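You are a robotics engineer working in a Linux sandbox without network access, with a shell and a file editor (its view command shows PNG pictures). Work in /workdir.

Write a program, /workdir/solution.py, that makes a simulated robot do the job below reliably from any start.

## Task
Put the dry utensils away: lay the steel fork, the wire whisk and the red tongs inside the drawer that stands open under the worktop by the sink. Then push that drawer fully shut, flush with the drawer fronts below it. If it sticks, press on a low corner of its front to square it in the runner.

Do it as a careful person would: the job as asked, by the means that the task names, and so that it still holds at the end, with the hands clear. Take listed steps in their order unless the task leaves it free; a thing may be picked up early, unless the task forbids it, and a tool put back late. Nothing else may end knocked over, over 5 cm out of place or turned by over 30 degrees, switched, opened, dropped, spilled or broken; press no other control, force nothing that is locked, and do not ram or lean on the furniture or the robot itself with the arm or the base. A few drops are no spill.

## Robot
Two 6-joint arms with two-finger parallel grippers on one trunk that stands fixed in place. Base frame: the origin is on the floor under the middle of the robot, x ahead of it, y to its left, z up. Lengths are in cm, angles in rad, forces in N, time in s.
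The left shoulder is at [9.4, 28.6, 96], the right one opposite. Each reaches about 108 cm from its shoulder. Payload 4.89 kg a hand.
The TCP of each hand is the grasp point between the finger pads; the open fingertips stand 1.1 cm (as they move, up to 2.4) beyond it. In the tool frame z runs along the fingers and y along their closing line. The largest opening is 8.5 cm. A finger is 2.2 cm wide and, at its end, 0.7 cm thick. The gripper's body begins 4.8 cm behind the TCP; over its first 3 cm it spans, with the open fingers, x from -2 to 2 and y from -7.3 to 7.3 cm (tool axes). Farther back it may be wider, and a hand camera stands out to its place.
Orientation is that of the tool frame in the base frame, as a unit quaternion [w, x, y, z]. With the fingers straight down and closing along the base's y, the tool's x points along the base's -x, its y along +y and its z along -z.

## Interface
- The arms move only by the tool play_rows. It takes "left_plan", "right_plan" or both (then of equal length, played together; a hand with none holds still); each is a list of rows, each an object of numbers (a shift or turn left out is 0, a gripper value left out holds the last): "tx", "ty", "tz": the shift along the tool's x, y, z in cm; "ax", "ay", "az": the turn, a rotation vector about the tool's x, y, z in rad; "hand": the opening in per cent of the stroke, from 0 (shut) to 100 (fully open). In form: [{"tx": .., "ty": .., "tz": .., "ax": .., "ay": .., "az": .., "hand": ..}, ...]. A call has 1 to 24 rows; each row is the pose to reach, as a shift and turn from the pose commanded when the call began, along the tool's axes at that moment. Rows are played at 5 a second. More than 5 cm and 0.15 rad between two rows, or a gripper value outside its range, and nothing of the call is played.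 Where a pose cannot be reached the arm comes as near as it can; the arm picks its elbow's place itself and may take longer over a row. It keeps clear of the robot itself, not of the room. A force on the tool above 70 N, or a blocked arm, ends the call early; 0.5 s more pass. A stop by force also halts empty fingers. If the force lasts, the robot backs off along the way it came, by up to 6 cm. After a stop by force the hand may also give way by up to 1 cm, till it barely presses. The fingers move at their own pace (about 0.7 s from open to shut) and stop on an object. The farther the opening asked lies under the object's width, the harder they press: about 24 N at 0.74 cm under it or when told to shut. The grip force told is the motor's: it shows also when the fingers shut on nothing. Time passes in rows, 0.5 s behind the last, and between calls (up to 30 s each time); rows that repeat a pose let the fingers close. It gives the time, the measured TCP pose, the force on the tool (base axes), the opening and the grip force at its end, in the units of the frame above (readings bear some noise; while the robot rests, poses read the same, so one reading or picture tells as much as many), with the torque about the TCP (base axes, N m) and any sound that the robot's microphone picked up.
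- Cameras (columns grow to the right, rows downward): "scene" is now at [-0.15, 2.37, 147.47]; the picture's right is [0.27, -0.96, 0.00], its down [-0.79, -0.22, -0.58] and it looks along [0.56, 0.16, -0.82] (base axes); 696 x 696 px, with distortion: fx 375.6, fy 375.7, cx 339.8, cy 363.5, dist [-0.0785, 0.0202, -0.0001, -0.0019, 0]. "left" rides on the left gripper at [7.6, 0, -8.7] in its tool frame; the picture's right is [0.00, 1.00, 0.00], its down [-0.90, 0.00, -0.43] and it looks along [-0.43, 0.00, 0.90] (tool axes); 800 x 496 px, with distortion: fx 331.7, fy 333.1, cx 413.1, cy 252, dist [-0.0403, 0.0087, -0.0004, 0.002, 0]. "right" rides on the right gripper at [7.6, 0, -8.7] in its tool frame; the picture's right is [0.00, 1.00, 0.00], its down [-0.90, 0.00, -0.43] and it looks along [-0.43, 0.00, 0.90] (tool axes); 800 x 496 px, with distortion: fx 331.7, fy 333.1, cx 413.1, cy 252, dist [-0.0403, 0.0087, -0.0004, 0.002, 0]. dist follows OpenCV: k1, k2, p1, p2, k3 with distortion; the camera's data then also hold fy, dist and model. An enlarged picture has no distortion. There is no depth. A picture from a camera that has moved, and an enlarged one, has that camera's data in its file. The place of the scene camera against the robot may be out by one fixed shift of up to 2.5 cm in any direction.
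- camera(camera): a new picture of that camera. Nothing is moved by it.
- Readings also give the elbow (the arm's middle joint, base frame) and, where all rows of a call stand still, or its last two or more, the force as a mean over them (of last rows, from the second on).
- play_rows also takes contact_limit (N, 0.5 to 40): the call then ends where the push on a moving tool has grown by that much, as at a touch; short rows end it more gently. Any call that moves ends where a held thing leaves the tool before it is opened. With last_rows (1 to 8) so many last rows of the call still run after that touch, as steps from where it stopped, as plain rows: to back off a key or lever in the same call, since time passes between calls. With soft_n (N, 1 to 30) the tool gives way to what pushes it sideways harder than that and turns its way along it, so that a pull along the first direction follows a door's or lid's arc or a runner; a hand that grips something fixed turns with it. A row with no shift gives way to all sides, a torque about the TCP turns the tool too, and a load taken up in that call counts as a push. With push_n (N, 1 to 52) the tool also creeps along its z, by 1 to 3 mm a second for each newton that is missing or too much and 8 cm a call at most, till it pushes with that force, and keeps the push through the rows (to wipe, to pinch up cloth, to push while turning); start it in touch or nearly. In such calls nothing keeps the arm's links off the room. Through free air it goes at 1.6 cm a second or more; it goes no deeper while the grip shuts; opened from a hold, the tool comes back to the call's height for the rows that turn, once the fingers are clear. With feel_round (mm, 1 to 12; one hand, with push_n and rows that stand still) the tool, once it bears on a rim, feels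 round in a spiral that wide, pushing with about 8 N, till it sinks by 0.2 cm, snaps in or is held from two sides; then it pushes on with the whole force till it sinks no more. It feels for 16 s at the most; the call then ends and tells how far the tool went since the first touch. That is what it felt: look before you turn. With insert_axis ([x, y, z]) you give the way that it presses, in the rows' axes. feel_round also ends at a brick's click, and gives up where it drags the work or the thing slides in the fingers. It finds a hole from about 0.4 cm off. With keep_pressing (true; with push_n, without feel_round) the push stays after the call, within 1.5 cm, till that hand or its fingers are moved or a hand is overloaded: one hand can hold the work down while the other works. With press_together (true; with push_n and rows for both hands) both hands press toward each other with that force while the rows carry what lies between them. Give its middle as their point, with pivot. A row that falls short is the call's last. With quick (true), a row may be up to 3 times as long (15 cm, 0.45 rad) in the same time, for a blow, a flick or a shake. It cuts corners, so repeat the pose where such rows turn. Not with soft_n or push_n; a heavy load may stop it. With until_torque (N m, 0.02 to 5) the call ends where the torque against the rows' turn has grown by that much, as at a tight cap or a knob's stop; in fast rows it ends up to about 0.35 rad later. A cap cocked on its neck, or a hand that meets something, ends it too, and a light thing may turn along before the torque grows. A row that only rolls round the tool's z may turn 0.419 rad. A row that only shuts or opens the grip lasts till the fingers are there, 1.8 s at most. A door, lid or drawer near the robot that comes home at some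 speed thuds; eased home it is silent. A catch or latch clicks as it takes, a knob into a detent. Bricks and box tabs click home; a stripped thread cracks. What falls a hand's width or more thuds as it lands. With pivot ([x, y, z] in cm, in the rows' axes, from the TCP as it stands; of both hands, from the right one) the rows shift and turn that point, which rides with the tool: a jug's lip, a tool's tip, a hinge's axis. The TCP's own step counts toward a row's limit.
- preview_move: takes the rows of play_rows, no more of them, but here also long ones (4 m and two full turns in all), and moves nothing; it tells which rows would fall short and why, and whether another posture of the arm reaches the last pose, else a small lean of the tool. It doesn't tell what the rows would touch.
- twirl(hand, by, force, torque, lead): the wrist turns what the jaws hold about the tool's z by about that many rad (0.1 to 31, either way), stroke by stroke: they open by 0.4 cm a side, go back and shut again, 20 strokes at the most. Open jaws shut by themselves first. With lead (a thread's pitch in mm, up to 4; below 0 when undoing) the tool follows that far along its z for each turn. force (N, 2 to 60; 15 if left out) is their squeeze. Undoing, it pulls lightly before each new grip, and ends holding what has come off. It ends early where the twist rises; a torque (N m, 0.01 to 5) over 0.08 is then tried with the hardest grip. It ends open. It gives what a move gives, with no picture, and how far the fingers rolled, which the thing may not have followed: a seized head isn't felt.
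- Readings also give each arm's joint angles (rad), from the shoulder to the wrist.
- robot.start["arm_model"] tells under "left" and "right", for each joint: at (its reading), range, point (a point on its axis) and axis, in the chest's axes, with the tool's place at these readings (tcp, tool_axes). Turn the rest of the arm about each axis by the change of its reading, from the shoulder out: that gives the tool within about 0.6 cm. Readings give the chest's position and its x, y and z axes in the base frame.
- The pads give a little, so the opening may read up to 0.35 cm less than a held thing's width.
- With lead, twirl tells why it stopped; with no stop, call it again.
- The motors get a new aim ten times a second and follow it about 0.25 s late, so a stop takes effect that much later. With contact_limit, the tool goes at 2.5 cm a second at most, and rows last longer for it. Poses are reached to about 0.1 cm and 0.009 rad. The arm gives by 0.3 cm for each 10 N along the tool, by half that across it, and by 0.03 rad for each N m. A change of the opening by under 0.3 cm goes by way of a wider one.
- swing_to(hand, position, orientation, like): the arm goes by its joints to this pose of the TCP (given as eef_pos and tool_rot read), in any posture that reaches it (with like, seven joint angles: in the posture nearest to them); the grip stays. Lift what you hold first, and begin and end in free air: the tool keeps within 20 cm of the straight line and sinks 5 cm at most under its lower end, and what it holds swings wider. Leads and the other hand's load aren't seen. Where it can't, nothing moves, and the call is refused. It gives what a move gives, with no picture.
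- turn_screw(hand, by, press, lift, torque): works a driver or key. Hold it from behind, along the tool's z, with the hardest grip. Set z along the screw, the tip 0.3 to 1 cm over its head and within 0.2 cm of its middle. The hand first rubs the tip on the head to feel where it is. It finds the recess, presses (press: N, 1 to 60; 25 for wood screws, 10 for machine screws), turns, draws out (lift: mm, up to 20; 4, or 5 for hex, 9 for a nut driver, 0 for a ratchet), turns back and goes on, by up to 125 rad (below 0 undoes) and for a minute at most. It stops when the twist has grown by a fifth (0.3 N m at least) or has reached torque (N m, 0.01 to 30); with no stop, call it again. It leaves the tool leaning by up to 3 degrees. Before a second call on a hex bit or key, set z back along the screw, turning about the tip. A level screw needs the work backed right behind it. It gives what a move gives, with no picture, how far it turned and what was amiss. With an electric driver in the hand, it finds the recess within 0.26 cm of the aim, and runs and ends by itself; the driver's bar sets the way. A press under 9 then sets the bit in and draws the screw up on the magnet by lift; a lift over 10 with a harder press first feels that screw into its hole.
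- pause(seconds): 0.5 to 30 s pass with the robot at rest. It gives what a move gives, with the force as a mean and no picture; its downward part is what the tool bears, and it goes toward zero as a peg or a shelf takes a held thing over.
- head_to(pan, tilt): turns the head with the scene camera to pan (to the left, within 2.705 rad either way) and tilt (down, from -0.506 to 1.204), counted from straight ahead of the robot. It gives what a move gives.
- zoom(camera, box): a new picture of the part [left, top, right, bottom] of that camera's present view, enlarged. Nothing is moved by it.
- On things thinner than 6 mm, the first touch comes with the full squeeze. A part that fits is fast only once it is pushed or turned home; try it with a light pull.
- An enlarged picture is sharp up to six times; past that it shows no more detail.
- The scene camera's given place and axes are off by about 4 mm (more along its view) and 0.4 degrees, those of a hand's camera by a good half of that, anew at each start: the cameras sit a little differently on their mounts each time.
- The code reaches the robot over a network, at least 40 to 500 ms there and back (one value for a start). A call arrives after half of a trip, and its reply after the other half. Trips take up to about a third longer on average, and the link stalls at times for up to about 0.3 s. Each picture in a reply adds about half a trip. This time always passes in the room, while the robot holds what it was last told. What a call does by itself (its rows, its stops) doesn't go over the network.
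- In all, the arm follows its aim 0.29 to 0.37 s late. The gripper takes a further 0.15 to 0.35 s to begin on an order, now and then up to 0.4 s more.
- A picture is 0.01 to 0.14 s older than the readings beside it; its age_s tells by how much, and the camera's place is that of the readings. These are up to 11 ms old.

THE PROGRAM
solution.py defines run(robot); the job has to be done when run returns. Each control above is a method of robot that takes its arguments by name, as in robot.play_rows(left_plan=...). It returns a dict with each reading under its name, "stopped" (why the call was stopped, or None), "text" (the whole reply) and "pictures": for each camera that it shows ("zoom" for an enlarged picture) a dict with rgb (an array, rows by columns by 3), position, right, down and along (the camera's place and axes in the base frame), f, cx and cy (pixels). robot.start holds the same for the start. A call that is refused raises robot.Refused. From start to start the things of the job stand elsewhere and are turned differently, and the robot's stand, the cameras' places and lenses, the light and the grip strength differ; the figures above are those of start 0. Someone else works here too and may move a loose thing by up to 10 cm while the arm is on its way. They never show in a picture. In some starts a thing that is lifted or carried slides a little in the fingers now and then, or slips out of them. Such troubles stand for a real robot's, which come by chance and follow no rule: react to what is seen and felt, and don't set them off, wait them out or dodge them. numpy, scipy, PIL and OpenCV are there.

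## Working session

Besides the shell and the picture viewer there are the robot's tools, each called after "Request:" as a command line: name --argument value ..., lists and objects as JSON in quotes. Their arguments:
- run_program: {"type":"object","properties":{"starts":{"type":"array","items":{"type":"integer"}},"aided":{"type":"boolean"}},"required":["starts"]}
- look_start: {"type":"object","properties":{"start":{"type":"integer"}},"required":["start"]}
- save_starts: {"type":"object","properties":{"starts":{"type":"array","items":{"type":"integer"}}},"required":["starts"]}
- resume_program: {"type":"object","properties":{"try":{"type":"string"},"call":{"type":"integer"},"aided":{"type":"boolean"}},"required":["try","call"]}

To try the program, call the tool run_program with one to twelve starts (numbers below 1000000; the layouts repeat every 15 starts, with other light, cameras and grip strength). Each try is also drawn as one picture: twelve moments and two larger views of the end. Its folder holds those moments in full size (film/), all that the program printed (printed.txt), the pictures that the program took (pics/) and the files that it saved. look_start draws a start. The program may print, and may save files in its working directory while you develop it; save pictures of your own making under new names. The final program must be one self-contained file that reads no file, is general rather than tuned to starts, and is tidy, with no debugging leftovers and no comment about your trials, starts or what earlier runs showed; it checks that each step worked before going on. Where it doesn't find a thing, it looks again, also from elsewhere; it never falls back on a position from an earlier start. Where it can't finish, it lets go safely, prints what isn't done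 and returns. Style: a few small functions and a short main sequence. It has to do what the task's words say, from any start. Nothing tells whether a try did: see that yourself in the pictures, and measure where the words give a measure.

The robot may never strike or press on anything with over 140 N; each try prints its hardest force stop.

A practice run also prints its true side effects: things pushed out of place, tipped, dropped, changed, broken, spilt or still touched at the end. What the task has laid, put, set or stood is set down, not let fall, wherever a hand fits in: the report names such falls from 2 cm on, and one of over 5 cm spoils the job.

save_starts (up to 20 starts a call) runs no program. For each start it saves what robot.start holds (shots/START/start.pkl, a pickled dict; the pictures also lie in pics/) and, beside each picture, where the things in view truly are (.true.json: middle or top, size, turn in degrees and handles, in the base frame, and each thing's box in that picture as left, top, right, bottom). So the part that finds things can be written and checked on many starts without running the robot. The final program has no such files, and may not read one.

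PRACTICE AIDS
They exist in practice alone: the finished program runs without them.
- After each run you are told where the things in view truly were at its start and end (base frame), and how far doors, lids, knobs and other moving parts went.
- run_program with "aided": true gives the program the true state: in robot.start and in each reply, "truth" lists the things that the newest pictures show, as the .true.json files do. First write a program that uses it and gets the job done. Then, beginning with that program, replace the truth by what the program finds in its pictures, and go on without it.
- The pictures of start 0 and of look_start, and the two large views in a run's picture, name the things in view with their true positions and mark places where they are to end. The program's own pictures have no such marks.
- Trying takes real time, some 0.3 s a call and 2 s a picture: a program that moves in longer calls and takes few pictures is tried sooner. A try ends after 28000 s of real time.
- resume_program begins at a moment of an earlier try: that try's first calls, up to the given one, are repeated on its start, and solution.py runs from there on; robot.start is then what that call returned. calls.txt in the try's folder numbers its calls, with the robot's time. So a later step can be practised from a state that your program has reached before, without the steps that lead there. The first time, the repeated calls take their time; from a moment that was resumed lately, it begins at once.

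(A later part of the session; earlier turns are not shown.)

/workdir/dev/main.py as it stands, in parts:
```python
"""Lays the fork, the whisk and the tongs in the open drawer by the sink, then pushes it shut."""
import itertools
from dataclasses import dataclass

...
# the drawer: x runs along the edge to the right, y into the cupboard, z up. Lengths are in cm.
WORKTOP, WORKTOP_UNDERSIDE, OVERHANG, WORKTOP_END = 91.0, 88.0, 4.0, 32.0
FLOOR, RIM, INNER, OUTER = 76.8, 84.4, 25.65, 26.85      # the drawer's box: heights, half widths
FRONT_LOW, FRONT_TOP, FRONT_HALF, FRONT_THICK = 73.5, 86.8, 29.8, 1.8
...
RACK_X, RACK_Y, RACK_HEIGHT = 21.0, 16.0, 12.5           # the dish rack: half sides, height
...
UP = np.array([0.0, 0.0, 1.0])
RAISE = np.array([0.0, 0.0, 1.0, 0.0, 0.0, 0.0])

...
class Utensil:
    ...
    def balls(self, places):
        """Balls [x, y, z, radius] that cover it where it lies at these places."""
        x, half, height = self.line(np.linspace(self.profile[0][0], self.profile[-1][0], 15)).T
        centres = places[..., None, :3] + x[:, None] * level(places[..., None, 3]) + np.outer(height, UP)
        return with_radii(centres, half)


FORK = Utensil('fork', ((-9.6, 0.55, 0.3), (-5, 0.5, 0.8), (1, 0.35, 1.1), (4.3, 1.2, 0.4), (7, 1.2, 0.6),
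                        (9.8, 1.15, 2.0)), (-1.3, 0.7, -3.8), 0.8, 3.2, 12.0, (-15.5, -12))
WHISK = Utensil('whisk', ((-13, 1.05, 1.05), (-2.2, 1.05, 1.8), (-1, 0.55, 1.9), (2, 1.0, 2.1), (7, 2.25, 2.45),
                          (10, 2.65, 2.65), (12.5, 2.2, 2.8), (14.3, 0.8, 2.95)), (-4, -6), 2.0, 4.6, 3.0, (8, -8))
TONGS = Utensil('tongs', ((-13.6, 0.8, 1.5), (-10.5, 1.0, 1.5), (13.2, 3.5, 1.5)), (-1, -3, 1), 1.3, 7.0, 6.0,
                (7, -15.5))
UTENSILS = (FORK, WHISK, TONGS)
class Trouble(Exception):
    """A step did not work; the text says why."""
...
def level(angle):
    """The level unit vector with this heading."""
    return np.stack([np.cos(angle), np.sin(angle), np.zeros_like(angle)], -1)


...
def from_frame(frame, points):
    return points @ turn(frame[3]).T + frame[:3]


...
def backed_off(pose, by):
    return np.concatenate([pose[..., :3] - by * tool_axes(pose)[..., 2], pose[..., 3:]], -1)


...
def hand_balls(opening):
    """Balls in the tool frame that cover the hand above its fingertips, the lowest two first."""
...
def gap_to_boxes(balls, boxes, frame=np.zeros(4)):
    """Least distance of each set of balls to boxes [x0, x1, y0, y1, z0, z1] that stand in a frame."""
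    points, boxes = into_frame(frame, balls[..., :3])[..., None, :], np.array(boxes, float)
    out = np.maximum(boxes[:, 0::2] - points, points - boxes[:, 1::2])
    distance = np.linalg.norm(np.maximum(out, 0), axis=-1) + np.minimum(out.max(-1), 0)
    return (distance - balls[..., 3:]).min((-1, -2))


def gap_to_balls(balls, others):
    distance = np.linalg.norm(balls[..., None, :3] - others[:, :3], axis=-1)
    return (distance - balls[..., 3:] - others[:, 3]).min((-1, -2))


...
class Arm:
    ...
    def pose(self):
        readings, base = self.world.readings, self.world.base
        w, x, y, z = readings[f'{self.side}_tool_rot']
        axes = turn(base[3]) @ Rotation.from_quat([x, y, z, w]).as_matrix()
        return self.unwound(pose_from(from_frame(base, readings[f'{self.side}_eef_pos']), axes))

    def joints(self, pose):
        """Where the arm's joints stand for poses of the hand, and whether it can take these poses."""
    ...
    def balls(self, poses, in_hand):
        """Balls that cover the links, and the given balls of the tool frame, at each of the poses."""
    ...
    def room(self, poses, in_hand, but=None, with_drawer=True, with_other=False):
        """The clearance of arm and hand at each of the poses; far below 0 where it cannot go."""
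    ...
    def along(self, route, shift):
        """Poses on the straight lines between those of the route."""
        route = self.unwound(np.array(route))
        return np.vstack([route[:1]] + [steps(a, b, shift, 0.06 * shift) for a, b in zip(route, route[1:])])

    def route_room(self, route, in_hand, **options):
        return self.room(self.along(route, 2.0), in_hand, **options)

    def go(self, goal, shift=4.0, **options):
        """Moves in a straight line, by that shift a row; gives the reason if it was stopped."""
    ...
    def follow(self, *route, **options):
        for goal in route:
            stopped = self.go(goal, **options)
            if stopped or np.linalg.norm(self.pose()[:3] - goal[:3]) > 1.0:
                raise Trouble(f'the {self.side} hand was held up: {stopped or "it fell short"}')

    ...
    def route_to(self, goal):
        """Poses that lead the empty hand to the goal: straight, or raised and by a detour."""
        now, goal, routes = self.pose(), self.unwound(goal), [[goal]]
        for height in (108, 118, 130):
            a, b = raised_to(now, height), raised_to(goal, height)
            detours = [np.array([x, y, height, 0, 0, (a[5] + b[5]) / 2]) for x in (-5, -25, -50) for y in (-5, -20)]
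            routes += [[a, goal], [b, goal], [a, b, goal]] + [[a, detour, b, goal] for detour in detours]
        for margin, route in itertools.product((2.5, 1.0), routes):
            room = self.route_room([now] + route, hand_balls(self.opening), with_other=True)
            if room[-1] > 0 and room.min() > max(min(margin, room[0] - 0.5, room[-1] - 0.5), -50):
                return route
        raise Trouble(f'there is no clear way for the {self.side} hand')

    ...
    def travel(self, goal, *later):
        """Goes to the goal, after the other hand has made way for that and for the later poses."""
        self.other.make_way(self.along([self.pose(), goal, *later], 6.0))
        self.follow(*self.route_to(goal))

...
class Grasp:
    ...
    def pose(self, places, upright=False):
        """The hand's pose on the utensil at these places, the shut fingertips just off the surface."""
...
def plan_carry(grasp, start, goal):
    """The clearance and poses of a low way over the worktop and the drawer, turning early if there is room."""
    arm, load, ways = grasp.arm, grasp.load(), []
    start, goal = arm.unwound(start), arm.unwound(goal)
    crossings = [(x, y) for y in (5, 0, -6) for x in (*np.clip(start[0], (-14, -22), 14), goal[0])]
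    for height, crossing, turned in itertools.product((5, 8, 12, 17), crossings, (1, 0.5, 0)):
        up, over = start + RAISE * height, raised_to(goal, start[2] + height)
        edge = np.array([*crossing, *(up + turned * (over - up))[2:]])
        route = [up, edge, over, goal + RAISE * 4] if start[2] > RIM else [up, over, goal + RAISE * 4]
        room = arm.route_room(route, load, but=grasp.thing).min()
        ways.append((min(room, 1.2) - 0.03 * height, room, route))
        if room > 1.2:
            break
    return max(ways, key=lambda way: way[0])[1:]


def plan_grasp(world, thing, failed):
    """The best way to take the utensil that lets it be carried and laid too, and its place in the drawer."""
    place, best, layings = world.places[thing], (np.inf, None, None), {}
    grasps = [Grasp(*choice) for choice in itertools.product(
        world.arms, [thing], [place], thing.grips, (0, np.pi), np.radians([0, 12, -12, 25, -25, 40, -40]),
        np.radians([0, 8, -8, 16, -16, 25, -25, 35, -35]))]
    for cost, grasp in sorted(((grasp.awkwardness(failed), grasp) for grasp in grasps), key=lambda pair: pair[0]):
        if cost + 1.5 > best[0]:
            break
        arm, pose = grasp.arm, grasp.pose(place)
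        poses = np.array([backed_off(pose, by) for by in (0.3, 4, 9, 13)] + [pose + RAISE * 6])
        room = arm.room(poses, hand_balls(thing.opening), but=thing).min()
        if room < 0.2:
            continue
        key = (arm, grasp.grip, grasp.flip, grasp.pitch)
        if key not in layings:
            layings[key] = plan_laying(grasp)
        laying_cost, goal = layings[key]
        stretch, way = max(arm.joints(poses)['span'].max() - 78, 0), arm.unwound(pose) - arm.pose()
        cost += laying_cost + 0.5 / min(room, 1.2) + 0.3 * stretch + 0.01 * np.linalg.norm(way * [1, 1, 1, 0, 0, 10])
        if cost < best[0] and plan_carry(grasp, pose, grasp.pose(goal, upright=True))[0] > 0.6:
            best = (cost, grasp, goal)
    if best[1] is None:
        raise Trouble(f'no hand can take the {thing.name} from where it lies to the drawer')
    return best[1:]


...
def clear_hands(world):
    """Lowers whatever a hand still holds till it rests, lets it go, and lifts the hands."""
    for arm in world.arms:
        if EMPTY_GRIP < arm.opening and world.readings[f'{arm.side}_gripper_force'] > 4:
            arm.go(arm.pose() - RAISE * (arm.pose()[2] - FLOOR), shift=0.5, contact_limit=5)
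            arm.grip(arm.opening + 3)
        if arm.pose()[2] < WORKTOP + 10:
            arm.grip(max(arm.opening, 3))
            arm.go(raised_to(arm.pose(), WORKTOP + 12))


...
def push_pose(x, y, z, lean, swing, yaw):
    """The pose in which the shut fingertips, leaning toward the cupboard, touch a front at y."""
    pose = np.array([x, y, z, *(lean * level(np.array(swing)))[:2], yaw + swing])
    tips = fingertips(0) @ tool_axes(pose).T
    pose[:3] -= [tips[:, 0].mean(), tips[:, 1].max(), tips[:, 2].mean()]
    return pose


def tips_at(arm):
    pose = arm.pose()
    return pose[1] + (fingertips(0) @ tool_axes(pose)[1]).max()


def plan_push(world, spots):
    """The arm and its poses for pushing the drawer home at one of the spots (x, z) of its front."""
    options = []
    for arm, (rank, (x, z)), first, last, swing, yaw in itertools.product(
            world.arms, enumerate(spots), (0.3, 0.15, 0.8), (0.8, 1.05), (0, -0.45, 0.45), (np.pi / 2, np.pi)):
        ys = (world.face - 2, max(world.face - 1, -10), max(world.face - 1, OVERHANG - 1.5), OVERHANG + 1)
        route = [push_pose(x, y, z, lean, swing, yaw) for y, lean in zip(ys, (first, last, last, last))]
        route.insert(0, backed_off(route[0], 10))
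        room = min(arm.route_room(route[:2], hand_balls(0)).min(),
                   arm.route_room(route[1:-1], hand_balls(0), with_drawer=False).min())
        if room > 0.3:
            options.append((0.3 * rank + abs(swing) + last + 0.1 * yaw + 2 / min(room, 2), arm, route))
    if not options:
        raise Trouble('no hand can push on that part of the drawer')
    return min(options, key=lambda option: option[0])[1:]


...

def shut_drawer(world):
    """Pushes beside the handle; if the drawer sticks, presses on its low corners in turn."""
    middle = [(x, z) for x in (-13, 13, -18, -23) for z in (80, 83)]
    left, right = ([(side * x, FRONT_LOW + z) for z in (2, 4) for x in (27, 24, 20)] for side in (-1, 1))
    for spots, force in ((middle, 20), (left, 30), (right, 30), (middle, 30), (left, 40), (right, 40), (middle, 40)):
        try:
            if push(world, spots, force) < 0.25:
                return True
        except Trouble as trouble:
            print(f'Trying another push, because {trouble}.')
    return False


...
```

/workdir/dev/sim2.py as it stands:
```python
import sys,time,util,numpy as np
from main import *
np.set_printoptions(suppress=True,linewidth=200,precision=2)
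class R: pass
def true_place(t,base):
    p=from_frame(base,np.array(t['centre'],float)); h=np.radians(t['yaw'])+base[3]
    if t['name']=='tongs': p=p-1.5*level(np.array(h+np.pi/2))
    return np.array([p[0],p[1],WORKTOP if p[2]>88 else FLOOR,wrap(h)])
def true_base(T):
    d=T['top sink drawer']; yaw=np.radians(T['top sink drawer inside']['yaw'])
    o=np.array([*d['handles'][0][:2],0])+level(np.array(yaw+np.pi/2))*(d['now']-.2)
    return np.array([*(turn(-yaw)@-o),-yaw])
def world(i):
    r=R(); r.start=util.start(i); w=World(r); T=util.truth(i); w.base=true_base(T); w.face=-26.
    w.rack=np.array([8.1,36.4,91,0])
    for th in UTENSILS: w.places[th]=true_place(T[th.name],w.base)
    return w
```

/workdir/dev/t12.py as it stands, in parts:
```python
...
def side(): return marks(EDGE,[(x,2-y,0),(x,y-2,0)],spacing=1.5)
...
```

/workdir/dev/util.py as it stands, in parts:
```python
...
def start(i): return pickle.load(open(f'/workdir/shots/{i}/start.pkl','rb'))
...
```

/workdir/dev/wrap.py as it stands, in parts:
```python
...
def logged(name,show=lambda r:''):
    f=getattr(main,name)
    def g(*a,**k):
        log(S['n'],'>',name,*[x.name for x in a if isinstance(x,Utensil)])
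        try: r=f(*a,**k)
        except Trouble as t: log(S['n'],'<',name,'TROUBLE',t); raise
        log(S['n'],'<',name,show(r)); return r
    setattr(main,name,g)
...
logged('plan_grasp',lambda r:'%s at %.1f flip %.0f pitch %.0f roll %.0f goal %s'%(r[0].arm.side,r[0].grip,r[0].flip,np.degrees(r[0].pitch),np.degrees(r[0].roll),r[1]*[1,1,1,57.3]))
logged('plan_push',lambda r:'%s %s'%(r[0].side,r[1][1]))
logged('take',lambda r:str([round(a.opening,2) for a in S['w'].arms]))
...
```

View /tmp/o.png

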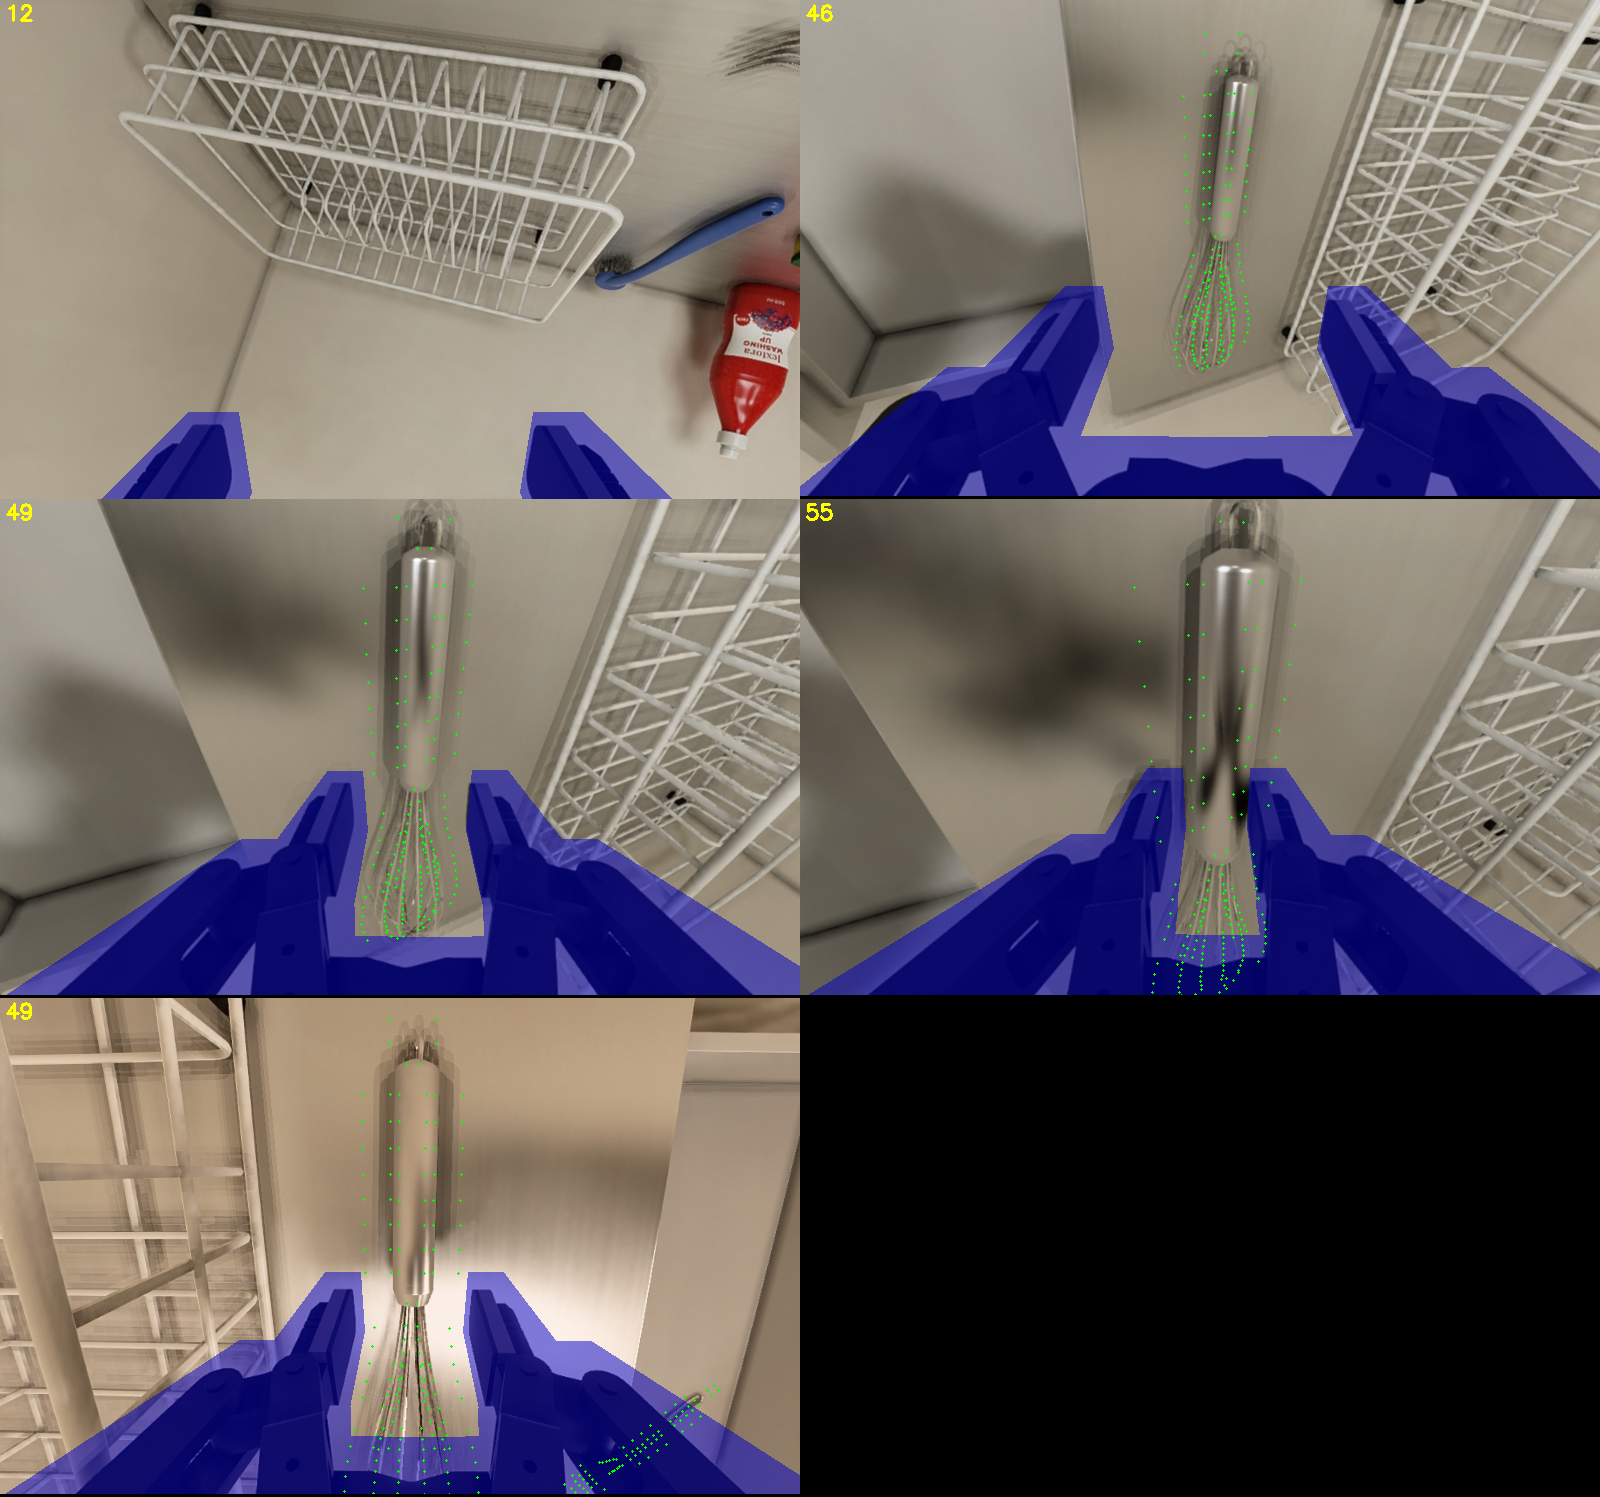

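```bash
cd /workdir/dev; export OMP_NUM_THREADS=1 OPENBLAS_NUM_THREADS=1; cat > t13.py <<'E'
from sim2 import *
w=world(2); w.places[FORK]=np.array([-14,-12,FLOOR,.78]); pl=np.array([18.6,11.8,91,-.09]); w.places[WHISK]=pl
R=[]
for arm,grip,flip,pitch,roll in itertools.product(w.arms,(-4,-6,-8,-10),(0,np.pi),range(-55,56,5),range(-60,61,5)):
    g=Grasp(arm,WHISK,pl,grip,flip,np.radians(pitch),np.radians(roll)); pose=g.pose(pl)
    poses=np.array([backed_off(pose,by) for by in (.3,4,9,13)]+[pose+RAISE*6])
    r=arm.room(poses,hand_balls(4.6),but=WHISK)
    if r.min()>-1: R.append((arm.side,grip,round(flip),pitch,roll,r.round(1),arm.joints(poses)['span'].max().round(1)))
R.sort(key=lambda r:-r[1]*3+abs(r[3])*.3+abs(r[4]))
print(len(R)); [print(r) for r in R[:14]]
for a in w.arms: print(from_frame(w.base,a.mount))
# flush touch
for i in (1,14,0,7):
  w=world(i); w.places={}; w.face=4
  for arm in w.arms:
    print(i,arm.side,[ (lean,[arm.room(push_pose(-13,4,z,lean,0,np.pi/2)[None],hand_balls(0)[2:],with_drawer=False)[0].round(1) for z in (80,72.5)]) for lean in (.8,1.05,1.3)])
w=world(7); w.places={}
arm,route=plan_push(w,[(x, z) for x in (-13, 13, -18, -23) for z in (80, 83)]); print(arm.side,route[0],arm.route_room(route[:2],hand_balls(0)),arm.route_room(route[:2],hand_balls(8.5)))
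E
python t13.py | sed 's/np.float64//g'; sed -n '/> push/,$p' ../runs/014_start31/log.txt | cut -c1-250
```

```text
1608
('left', -4, 0, -50, 0, array([-0.8,  0.1, -0.2,  1. ,  0.4]), (78.9))
('left', -4, 3, -50, 0, array([-0.8,  0.1, -0.2,  1. ,  0.4]), (78.9))
('left', -4, 0, -55, 0, array([-0.4,  0.1, -0.3, -0.1,  0.2]), (78.0))
('left', -4, 3, -55, 0, array([-0.1,  0.1, -0.3, -0.1,  0.2]), (78.0))
('left', -6, 0, -40, 0, array([0.3, 0.1, 0.8, 2.3, 0.6]), (79.6))
('left', -6, 3, -40, 0, array([0.3, 0.1, 0.8, 2.3, 0.6]), (79.6))
('left', -6, 0, -45, 0, array([0.2, 0. , 0.1, 1.5, 0.4]), (78.2))
('left', -6, 3, -45, 0, array([0.2, 0. , 0.1, 1.5, 0.4]), (78.2))
('left', -4, 0, -50, 5, array([-0.1,  1.1,  1.1,  2.4,  1.1]), (78.1))
('left', -4, 3, -50, 5, array([-0.1,  1.1,  1.1,  2.4,  1.1]), (78.1))
('left', -6, 0, -50, 0, array([ 0.2, -0.1, -0.4,  0.8,  0.2]), (77.0))
('left', -6, 3, -50, 0, array([ 0.2, -0.1, -0.4,  0.8,  0.2]), (77.0))
('left', -4, 0, -55, 5, array([-0.3,  1. ,  1. ,  1.4,  0.7]), (77.2))
('left', -4, 3, -55, 5, array([0.5, 1. , 1. , 1.4, 0.7]), (77.2))
[-84.36 -19.68  95.99]
[-24.97 -79.08  95.99]
1 left [(0.8, [(0.8), (-1.7)]), (1.05, [(1.3), (2.6)]), (1.3, [(-99.0), (-99.0)])]
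1 right [(0.8, [(0.8), (2.2)]), (1.05, [(2.6), (2.6)]), (1.3, [(2.7), (2.7)])]
14 left [(0.8, [(0.8), (-2.1)]), (1.05, [(1.1), (2.6)]), (1.3, [(-99.0), (-99.0)])]
14 right [(0.8, [(0.8), (2.2)]), (1.05, [(2.6), (2.6)]), (1.3, [(2.7), (2.7)])]
0 left [(0.8, [(0.8), (0.6)]), (1.05, [(2.6), (2.6)]), (1.3, [(-99.0), (-99.0)])]
0 right [(0.8, [(0.8), (2.2)]), (1.05, [(2.6), (2.6)]), (1.3, [(2.7), (2.7)])]
7 left [(0.8, [(0.8), (2.2)]), (1.05, [(2.6), (2.0)]), (1.3, [(1.7), (1.8)])]
7 right [(0.8, [(0.8), (2.2)]), (1.05, [(2.1), (1.3)]), (1.3, [(1.6), (1.8)])]
right [-18.   -30.93  92.21   0.15   0.     1.57] [2.12 2.63 2.85 3.07 2.87 2.52 1.74] [2.12 2.63 2.85 3.07 2.87 2.61 2.28]
78 > push
78 > plan_push
78 < plan_push left [-13.  -29.4  82.3   0.1   0.    1.6]
84 t=193   stop:  ['heard: click'] [array([-12.9,   0.2,  81.7,   0.8,   0. ,   1.6])]
85 t=196   stop: row 12 (left hand): TOUCH [] [array([-13. ,   1.5,  81.7,   0.8,  -0. ,   1.6])]
85 > touch
87 t=200   stop: row 10 (left hand): TOUCH [] [array([-13.1,   1.5,  81.7,   0.8,  -0. ,   1.6])]
88 < touch 3.96
88 > touch
90 t=206   stop: row 13 (left hand): the arm was blocked (forearm on something outside [] [array([-12.7,   1.2,  72.6,   0.8,  -0. ,   1.6])]
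91 < touch 3.66
92 < push -0.30
end 92 208.3
```

```bash
cd /workdir/dev; export OMP_NUM_THREADS=1 OPENBLAS_NUM_THREADS=1; python - <<'E'
s=open('main.py').read()
def swap(a,b,new):
    global s
    i=s.index(a); j=s.index(b,i); s=s[:i]+new+s[j:]
swap("    grasps = [Grasp(*choice)","    for cost, grasp in sorted(",'''    pitches, rolls = (np.radians(np.union1d(v, np.negative(v))) for v in ([0, 12, 25, 38, 50], [0, 6, 12, 18, 25, 35, 45]))
    grasps = [Grasp(*choice)
              for choice in itertools.product(world.arms, [thing], [place], thing.grips, (0, np.pi), pitches, rolls)]
''')
s=s.replace("(14.3, 0.8, 2.95)), (-4, -6), 2.0, 4.6, 3.0, (8, -8))","(14.3, 0.8, 2.95)),\n                (-4, -6, -8), 2.0, 5.2, 3.0, (8, -8))")
open('main.py','w').write(s)
E
cat > t14.py <<'E'
from sim2 import *
from multiprocessing import Pool
GO={FORK:np.array([-14,-12,FLOOR,2.36]),WHISK:np.array([8,-10,FLOOR,0.])}
def one(a):
    i,k,seed=a; rng=np.random.default_rng(a); w=world(i); th=UTENSILS[k]
    for t in UTENSILS[:k]: w.places[t]=GO[t]
    p0=w.places[th]
    while 1:
        p=p0+np.array([*(rng.uniform(6,10)*level(np.array(rng.uniform(-.5,2))))[:2],0,rng.uniform(-.5,.5)]); b=th.balls(p)
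        if p[1]<3 or b[:,0].max()>33 or b[:,1].min()<-3 or b[:,0].min()<-48: continue
        if gap_to_boxes(b,[[-RACK_X,RACK_X,-RACK_Y,RACK_Y,0,13]],w.rack)<.5: continue
        if any(gap_to_balls(b,o.balls(q))<.5 for o,q in w.places.items() if o is not th): continue
        break
    if (i,seed)==(2,0): p=np.array([18.6,11.8,91,-.09])
    w.places[th]=p; t=time.time()
    try:
        g,goal=plan_grasp(w,th,[]); q=g.pose(p); room,route=plan_carry(g,q,g.pose(goal,upright=True))
        return i,th.name,p,'%s %4.1f p%3.0f r%3.0f h%2.0f %s %.0fs'%(g.arm.side[0],g.grip,np.degrees(g.pitch),np.degrees(g.roll),route[0][2]-q[2],(goal[[0,1,3]]*[1,1,57.3]).round(),time.time()-t),abs(g.roll)>.45 or abs(g.pitch)>.5 or route[0][2]-q[2]>9 or g.grip!=th.grips[0]
    except Trouble: return i,th.name,p,'NONE',True
with Pool(2) as p: R=p.map(one,[(i,1,s) for i in (2,14,1,9,8,3) for s in range(8)],chunksize=1)
for r in R:
    if r[4]: print(r[0],r[1],(r[2][[0,1,3]]*[1,1,57.3]).round(),r[3])
print(len(R),sum(r[3]=='NONE' for r in R))
E
time python t14.py
```

```text
2 whisk [19. 12. -5.] NONE
2 whisk [ 19.  12. -28.] r -4.0 p 12 r 35 h12 [  8. -10.   0.] 8s
2 whisk [ 17.  14. -15.] r -4.0 p 12 r 35 h 5 [  8. -10.   0.] 10s
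2 whisk [14. 16. -9.] r -4.0 p  0 r 35 h 5 [  8. -10.   0.] 6s
2 whisk [ 21.   9. -47.] r -4.0 p 12 r 35 h12 [  8. -10.   0.] 5s
2 whisk [ 19.  11. -28.] r -4.0 p 12 r 35 h 5 [  8. -10.   0.] 7s
2 whisk [11. 15.  0.] r -4.0 p  0 r 35 h 5 [  8. -10.   0.] 6s
2 whisk [ 15.  13. -25.] r -4.0 p  0 r 35 h 5 [  8. -10.   0.] 5s
14 whisk [17. 10. 18.] r -4.0 p-38 r 12 h 5 [  8. -10.   0.] 3s
14 whisk [ 17.  13. -11.] r -4.0 p-38 r 45 h 5 [  8. -10.   0.] 9s
14 whisk [11. 16. -8.] r -4.0 p-38 r 35 h 5 [  8. -10.   0.] 3s
14 whisk [13. 15. -5.] r -4.0 p-25 r 35 h 5 [  8. -10.   0.] 3s
14 whisk [14. 14.  6.] r -4.0 p-25 r 35 h 5 [  8. -10.   0.] 3s
14 whisk [17. 12.  0.] r -4.0 p-38 r 35 h 5 [  8. -10.   0.] 10s
1 whisk [   7.   16. -177.] r -4.0 p 12 r-35 h 5 [  8. -10. 180.] 4s
1 whisk [   8.   15. -189.] r -4.0 p  0 r-35 h 5 [  8. -10. 180.] 5s
1 whisk [   9.   13. -183.] r -4.0 p  0 r-35 h 5 [  8. -10. 180.] 5s
8 whisk [18. 13.  7.] r -4.0 p-50 r 35 h 5 [  8. -10.   0.] 76s
8 whisk [ 19.  13. -26.] NONE
8 whisk [19. 14. -9.] NONE
8 whisk [ 19.  13. -17.] NONE
8 whisk [ 19.  13. -21.] NONE
8 whisk [18. 15.  6.] r -6.0 p-50 r 35 h12 [  8. -10.   0.] 77s
8 whisk [18. 13. -9.] r -6.0 p-50 r 35 h 5 [  8. -10.   0.] 62s
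8 whisk [ 18.  13. -13.] NONE
3 whisk [19. 13. 10.] NONE
3 whisk [18. 14. -2.] NONE
3 whisk [13. 16. -9.] r -4.0 p  0 r 35 h 5 [  8. -10.   0.] 3s
3 whisk [19. 11. 23.] r -4.0 p-50 r 18 h 5 [  8. -10.   0.] 54s
3 whisk [19. 11. 16.] r -6.0 p-50 r 35 h 5 [  8. -10.   0.] 96s
48 8
real	8m43.659s
user	15m48.305s
sys	0m9.592s
```

```bash
cd /workdir/dev; export OMP_NUM_THREADS=1 OPENBLAS_NUM_THREADS=1; python - <<'E'
s=open('main.py').read()
def swap(a,b,new):
    global s
    i=s.index(a); j=s.index(b,i); s=s[:i]+new+s[j:]
s=s.replace("= 91.0, 88.0, 4.0, 32.0","= 91.0, 88.0, 4.0, 33.0")
s=s.replace('''    crossings = [(x, y)''','''    tight = max(1.3 - arm.room(start[None] + RAISE * 5, load, but=grasp.thing)[0], 0)   # where it lies already
    crossings = [(x, y)''')
s=s.replace('''        room = arm.route_room(route, load, but=grasp.thing).min()
        ways''','''        poses = arm.along(route, 2.0)
        allowance = np.interp(np.linalg.norm(poses[:, :2] - start[:2], axis=1), (0, 6), (min(tight, 3), 0))
        room = (arm.room(poses, load, but=grasp.thing) + allowance).min()
        ways''')
open('main.py','w').write(s)
E
sed -i 's/b\[:,0\].max()>33/b[:,0].max()>33/' t14.py; time timeout 560 python t14.py
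```

```text
2 whisk [19. 12. -5.] r -4.0 p  0 r 35 h 5 [  8. -10.   0.] 6s
2 whisk [ 19.  12. -28.] r -4.0 p  0 r 35 h 5 [  8. -10.   0.] 7s
2 whisk [ 17.  14. -15.] r -4.0 p  0 r 35 h 5 [  8. -10.   0.] 6s
2 whisk [14. 16. -9.] r -4.0 p  0 r 35 h 5 [  8. -10.   0.] 6s
2 whisk [ 21.   9. -47.] r -4.0 p 12 r 35 h 5 [  8. -10.   0.] 4s
2 whisk [ 19.  11. -28.] r -4.0 p  0 r 35 h 5 [  8. -10.   0.] 5s
2 whisk [11. 15.  0.] r -4.0 p  0 r 35 h 5 [  8. -10.   0.] 7s
2 whisk [ 15.  13. -25.] r -4.0 p  0 r 35 h 5 [  8. -10.   0.] 6s
14 whisk [17. 10. 18.] r -4.0 p-38 r 12 h 5 [  8. -10.   0.] 3s
14 whisk [ 17.  13. -11.] r -4.0 p-25 r 35 h 5 [  8. -10.   0.] 3s
14 whisk [11. 16. -8.] r -4.0 p-38 r 35 h 5 [  8. -10.   0.] 3s
14 whisk [13. 15. -5.] r -4.0 p-25 r 35 h 5 [  8. -10.   0.] 3s
14 whisk [14. 14.  6.] r -4.0 p-25 r 35 h 5 [  8. -10.   0.] 3s
14 whisk [17. 12.  0.] r -4.0 p-25 r 35 h 5 [  8. -10.   0.] 4s
1 whisk [   7.   16. -177.] r -4.0 p 12 r-35 h 5 [  8. -10. 180.] 4s
1 whisk [   8.   15. -189.] r -4.0 p  0 r-35 h 5 [  8. -10. 180.] 6s
1 whisk [   9.   13. -183.] r -4.0 p  0 r-35 h 5 [  8. -10. 180.] 6s
3 whisk [13. 16. -9.] r -4.0 p  0 r 35 h 5 [  8. -10.   0.] 3s
48 0
real	1m28.462s
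user	2m42.148s
sys	0m9.312s
```

```bash
cd /workdir/dev; export OMP_NUM_THREADS=1 OPENBLAS_NUM_THREADS=1; python - <<'E'
s=open('main.py').read()
def swap(a,b,new):
    global s
    i=s.index(a); j=s.index(b,i); s=s[:i]+new+s[j:]
s=s.replace("RAISE = np.array([0.0, 0.0, 1.0, 0.0, 0.0, 0.0])","AHEAD, RAISE = np.eye(6)[1:3]                            # changes of a pose: toward the cupboard, upward")
swap("def plan_push(","def shut_drawer(",'''def plan_pushes(world, spots):
    """Arms and their poses, the best first, to push the drawer home at a spot (x, z) and feel the front below."""
    options, hand = [], hand_balls(0)
    ys = (world.face - 2, max(world.face - 1, -10), max(world.face - 1, OVERHANG - 1.5), OVERHANG)
    for arm, (rank, (x, z)), first, last, swing, yaw in itertools.product(
            world.arms, enumerate(spots), (0.3, 0.15, 0.8), (0.8, 1.05), (0, -0.45, 0.45, -0.9), (np.pi / 2, np.pi)):
        route = [push_pose(x, y, z, lean, swing, yaw) for y, lean in zip(ys, (first, last, last, last))]
        route = [backed_off(route[0], 10), *route, push_pose(x, OVERHANG, FRONT_LOW - 2.5, last, swing, yaw)]
        room = min(arm.route_room(route[:2], hand).min(), arm.route_room(route[1:], hand[4:], with_drawer=False).min())
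        if room > 0.5:
            options.append((0.3 * rank + abs(swing) + last + 0.1 * yaw + 2 / min(room, 2), arm, route))
    return [option[1:] for option in sorted(options, key=lambda option: option[0])]


def get_ready_to_push(world, spots):
    for arm, route in plan_pushes(world, spots):
        with contextlib.suppress(Trouble):
            arm.travel(*route)
            arm.grip(0)
            return arm, route[1:]
    raise Trouble('no hand can push on that part of the drawer')


def touch(arm, pose):
    """Feels lightly for a front at about this pose; gives its y."""
    arm.follow(pose - 2 * AHEAD)
    arm.go(pose + 1.5 * AHEAD, shift=0.2, contact_limit=3)
    y = tips_at(arm)
    arm.follow(pose - 2.5 * AHEAD)
    return y


def push(world, spots, force):
    """Pushes the drawer till it stops; gives how far its front then stands proud of the one below."""
    arm, (start, midway, nearly, home, below) = get_ready_to_push(world, spots)
    try:
        arm.follow(start, shift=2)
        for pose, shift in ((midway, 1), (nearly, 1), (home + 2 * AHEAD, 0.2)):
            if arm.go(pose, shift=shift, contact_limit=force):
                break
        world.face = min(tips_at(arm), OVERHANG)
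        if world.face < OVERHANG - 1.2:
            return OVERHANG - world.face
        front = touch(arm, home)
        return touch(arm, below) - front
    finally:
        arm.go(backed_off(arm.pose(), 12))


''')
s=s.replace("import itertools\n","import contextlib\nimport itertools\n")
s=s.replace("for height in (108, 118, 130):","for height in (108, 118, 130, 98):")
s=s.replace('''        if arm.pose()[2] < WORKTOP + 10:
            arm.grip(max(arm.opening, 3))
''','''        arm.grip(max(arm.opening, 3))
        if arm.pose()[2] < WORKTOP + 10:
''')
s=s.replace('''    pitches, rolls = (np.radians(np.union1d(v, np.negative(v))) for v in ([0, 12, 25, 38, 50], [0, 6, 12, 18, 25, 35, 45]))
''','''    pitches, rolls = (np.radians(np.union1d(leans, np.negative(leans)))
                      for leans in ((0, 12, 25, 38, 50), (0, 6, 12, 18, 25, 35, 45)))
''')
open('main.py','w').write(s)
s=open('wrap.py').read()
s=s.replace("logged('plan_push',","logged('get_ready_to_push',").replace("r[1][1]))","r[1][0]))")
open('wrap.py','w').write(s)
E
cat > t5.py <<'E'
from sim2 import *
from multiprocessing import Pool
def one(i):
    w=world(i); out='%d'%i
    middle = [(x, z) for x in (-13, 13, -18, -23) for z in (80, 83)]
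    left, right = ([(side * x, FRONT_LOW + z) for z in (2, 4) for x in (27, 24, 20)] for side in (-1, 1))
    for spots in (middle,left,right):
      for face in (-26,-12,2):
        w.face=face; w.places={}; P=plan_pushes(w,spots)
        if P: arm,r=P[0]; out+=' %s%.0f/%.1f,%.1f(%d)'%(arm.side[0],r[1][0],r[-1][3],r[-1][4],len(P))
        else: out+=' none'
      out+=' ;'
    return out
with Pool(2) as p: print('\n'.join(p.map(one,(0,1,3,5,6,7,11,12,14),chunksize=1)))
E
time python t5.py
```

```text
0 l-13/1.1,0.0(41) l-13/1.1,0.0(57) l-13/1.1,0.0(32) ; l-20/0.9,0.5(9) l-26/0.9,0.5(25) l-26/0.9,0.5(27) ; l24/1.1,0.0(19) l24/1.1,0.0(34) l24/1.1,0.0(14) ;
1 r-13/1.1,0.0(61) r-13/1.1,0.0(78) r-13/1.1,0.0(33) ; l-27/1.1,0.0(57) l-27/1.1,0.0(107) l-27/1.1,0.0(59) ; r26/0.9,-0.5(29) r26/0.9,-0.5(29) r26/0.9,-0.5(19) ;
3 l-13/1.1,0.0(60) l-13/1.1,0.0(88) l-13/1.1,0.0(42) ; l-27/1.1,0.0(66) l-27/1.1,0.0(142) l-27/1.1,0.0(90) ; none none r19/0.9,-0.5(11) ;
5 r-13/0.9,-0.5(42) r-14/0.9,-0.5(63) l-13/1.1,0.0(38) ; r-27/0.9,-0.5(31) r-28/0.9,-0.5(71) l-27/1.1,0.0(90) ; none none r26/0.7,-0.8(8) ;
6 l-13/1.1,0.0(82) l-13/1.1,0.0(98) l-13/1.1,0.0(42) ; r-28/0.9,-0.5(112) l-27/1.1,0.0(152) l-27/1.1,0.0(90) ; none r26/0.7,-0.8(3) r19/0.9,-0.5(7) ;
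7 r-18/1.1,0.0(9) r-13/0.9,-0.5(29) l-14/0.9,-0.5(31) ; l-27/0.8,0.0(6) l-27/0.8,0.0(21) r-28/0.9,-0.5(64) ; none none none ;
11 l-13/1.1,0.0(31) l-13/1.1,0.0(45) r-13/1.1,0.0(27) ; r-20/0.9,0.5(5) r-20/0.9,0.5(12) r-26/0.9,0.5(22) ; r24/0.9,-0.5(8) r23/0.9,-0.5(24) r23/0.9,-0.5(12) ;
12 r-13/0.9,-0.5(19) r-13/0.9,-0.5(31) l-13/1.1,0.0(34) ; r-27/0.9,-0.5(13) r-28/0.7,-0.8(41) l-27/1.1,0.0(86) ; none none r26/0.7,-0.8(3) ;
14 r-13/1.1,0.0(65) r-13/1.1,0.0(78) r-13/1.1,0.0(33) ; r-26/0.9,0.5(57) r-27/1.1,0.0(107) r-27/1.1,0.0(51) ; r26/0.9,-0.5(39) r26/0.9,-0.5(39) r26/0.9,-0.5(23) ;
real	0m59.719s
user	1m46.240s
sys	0m0.541s
```

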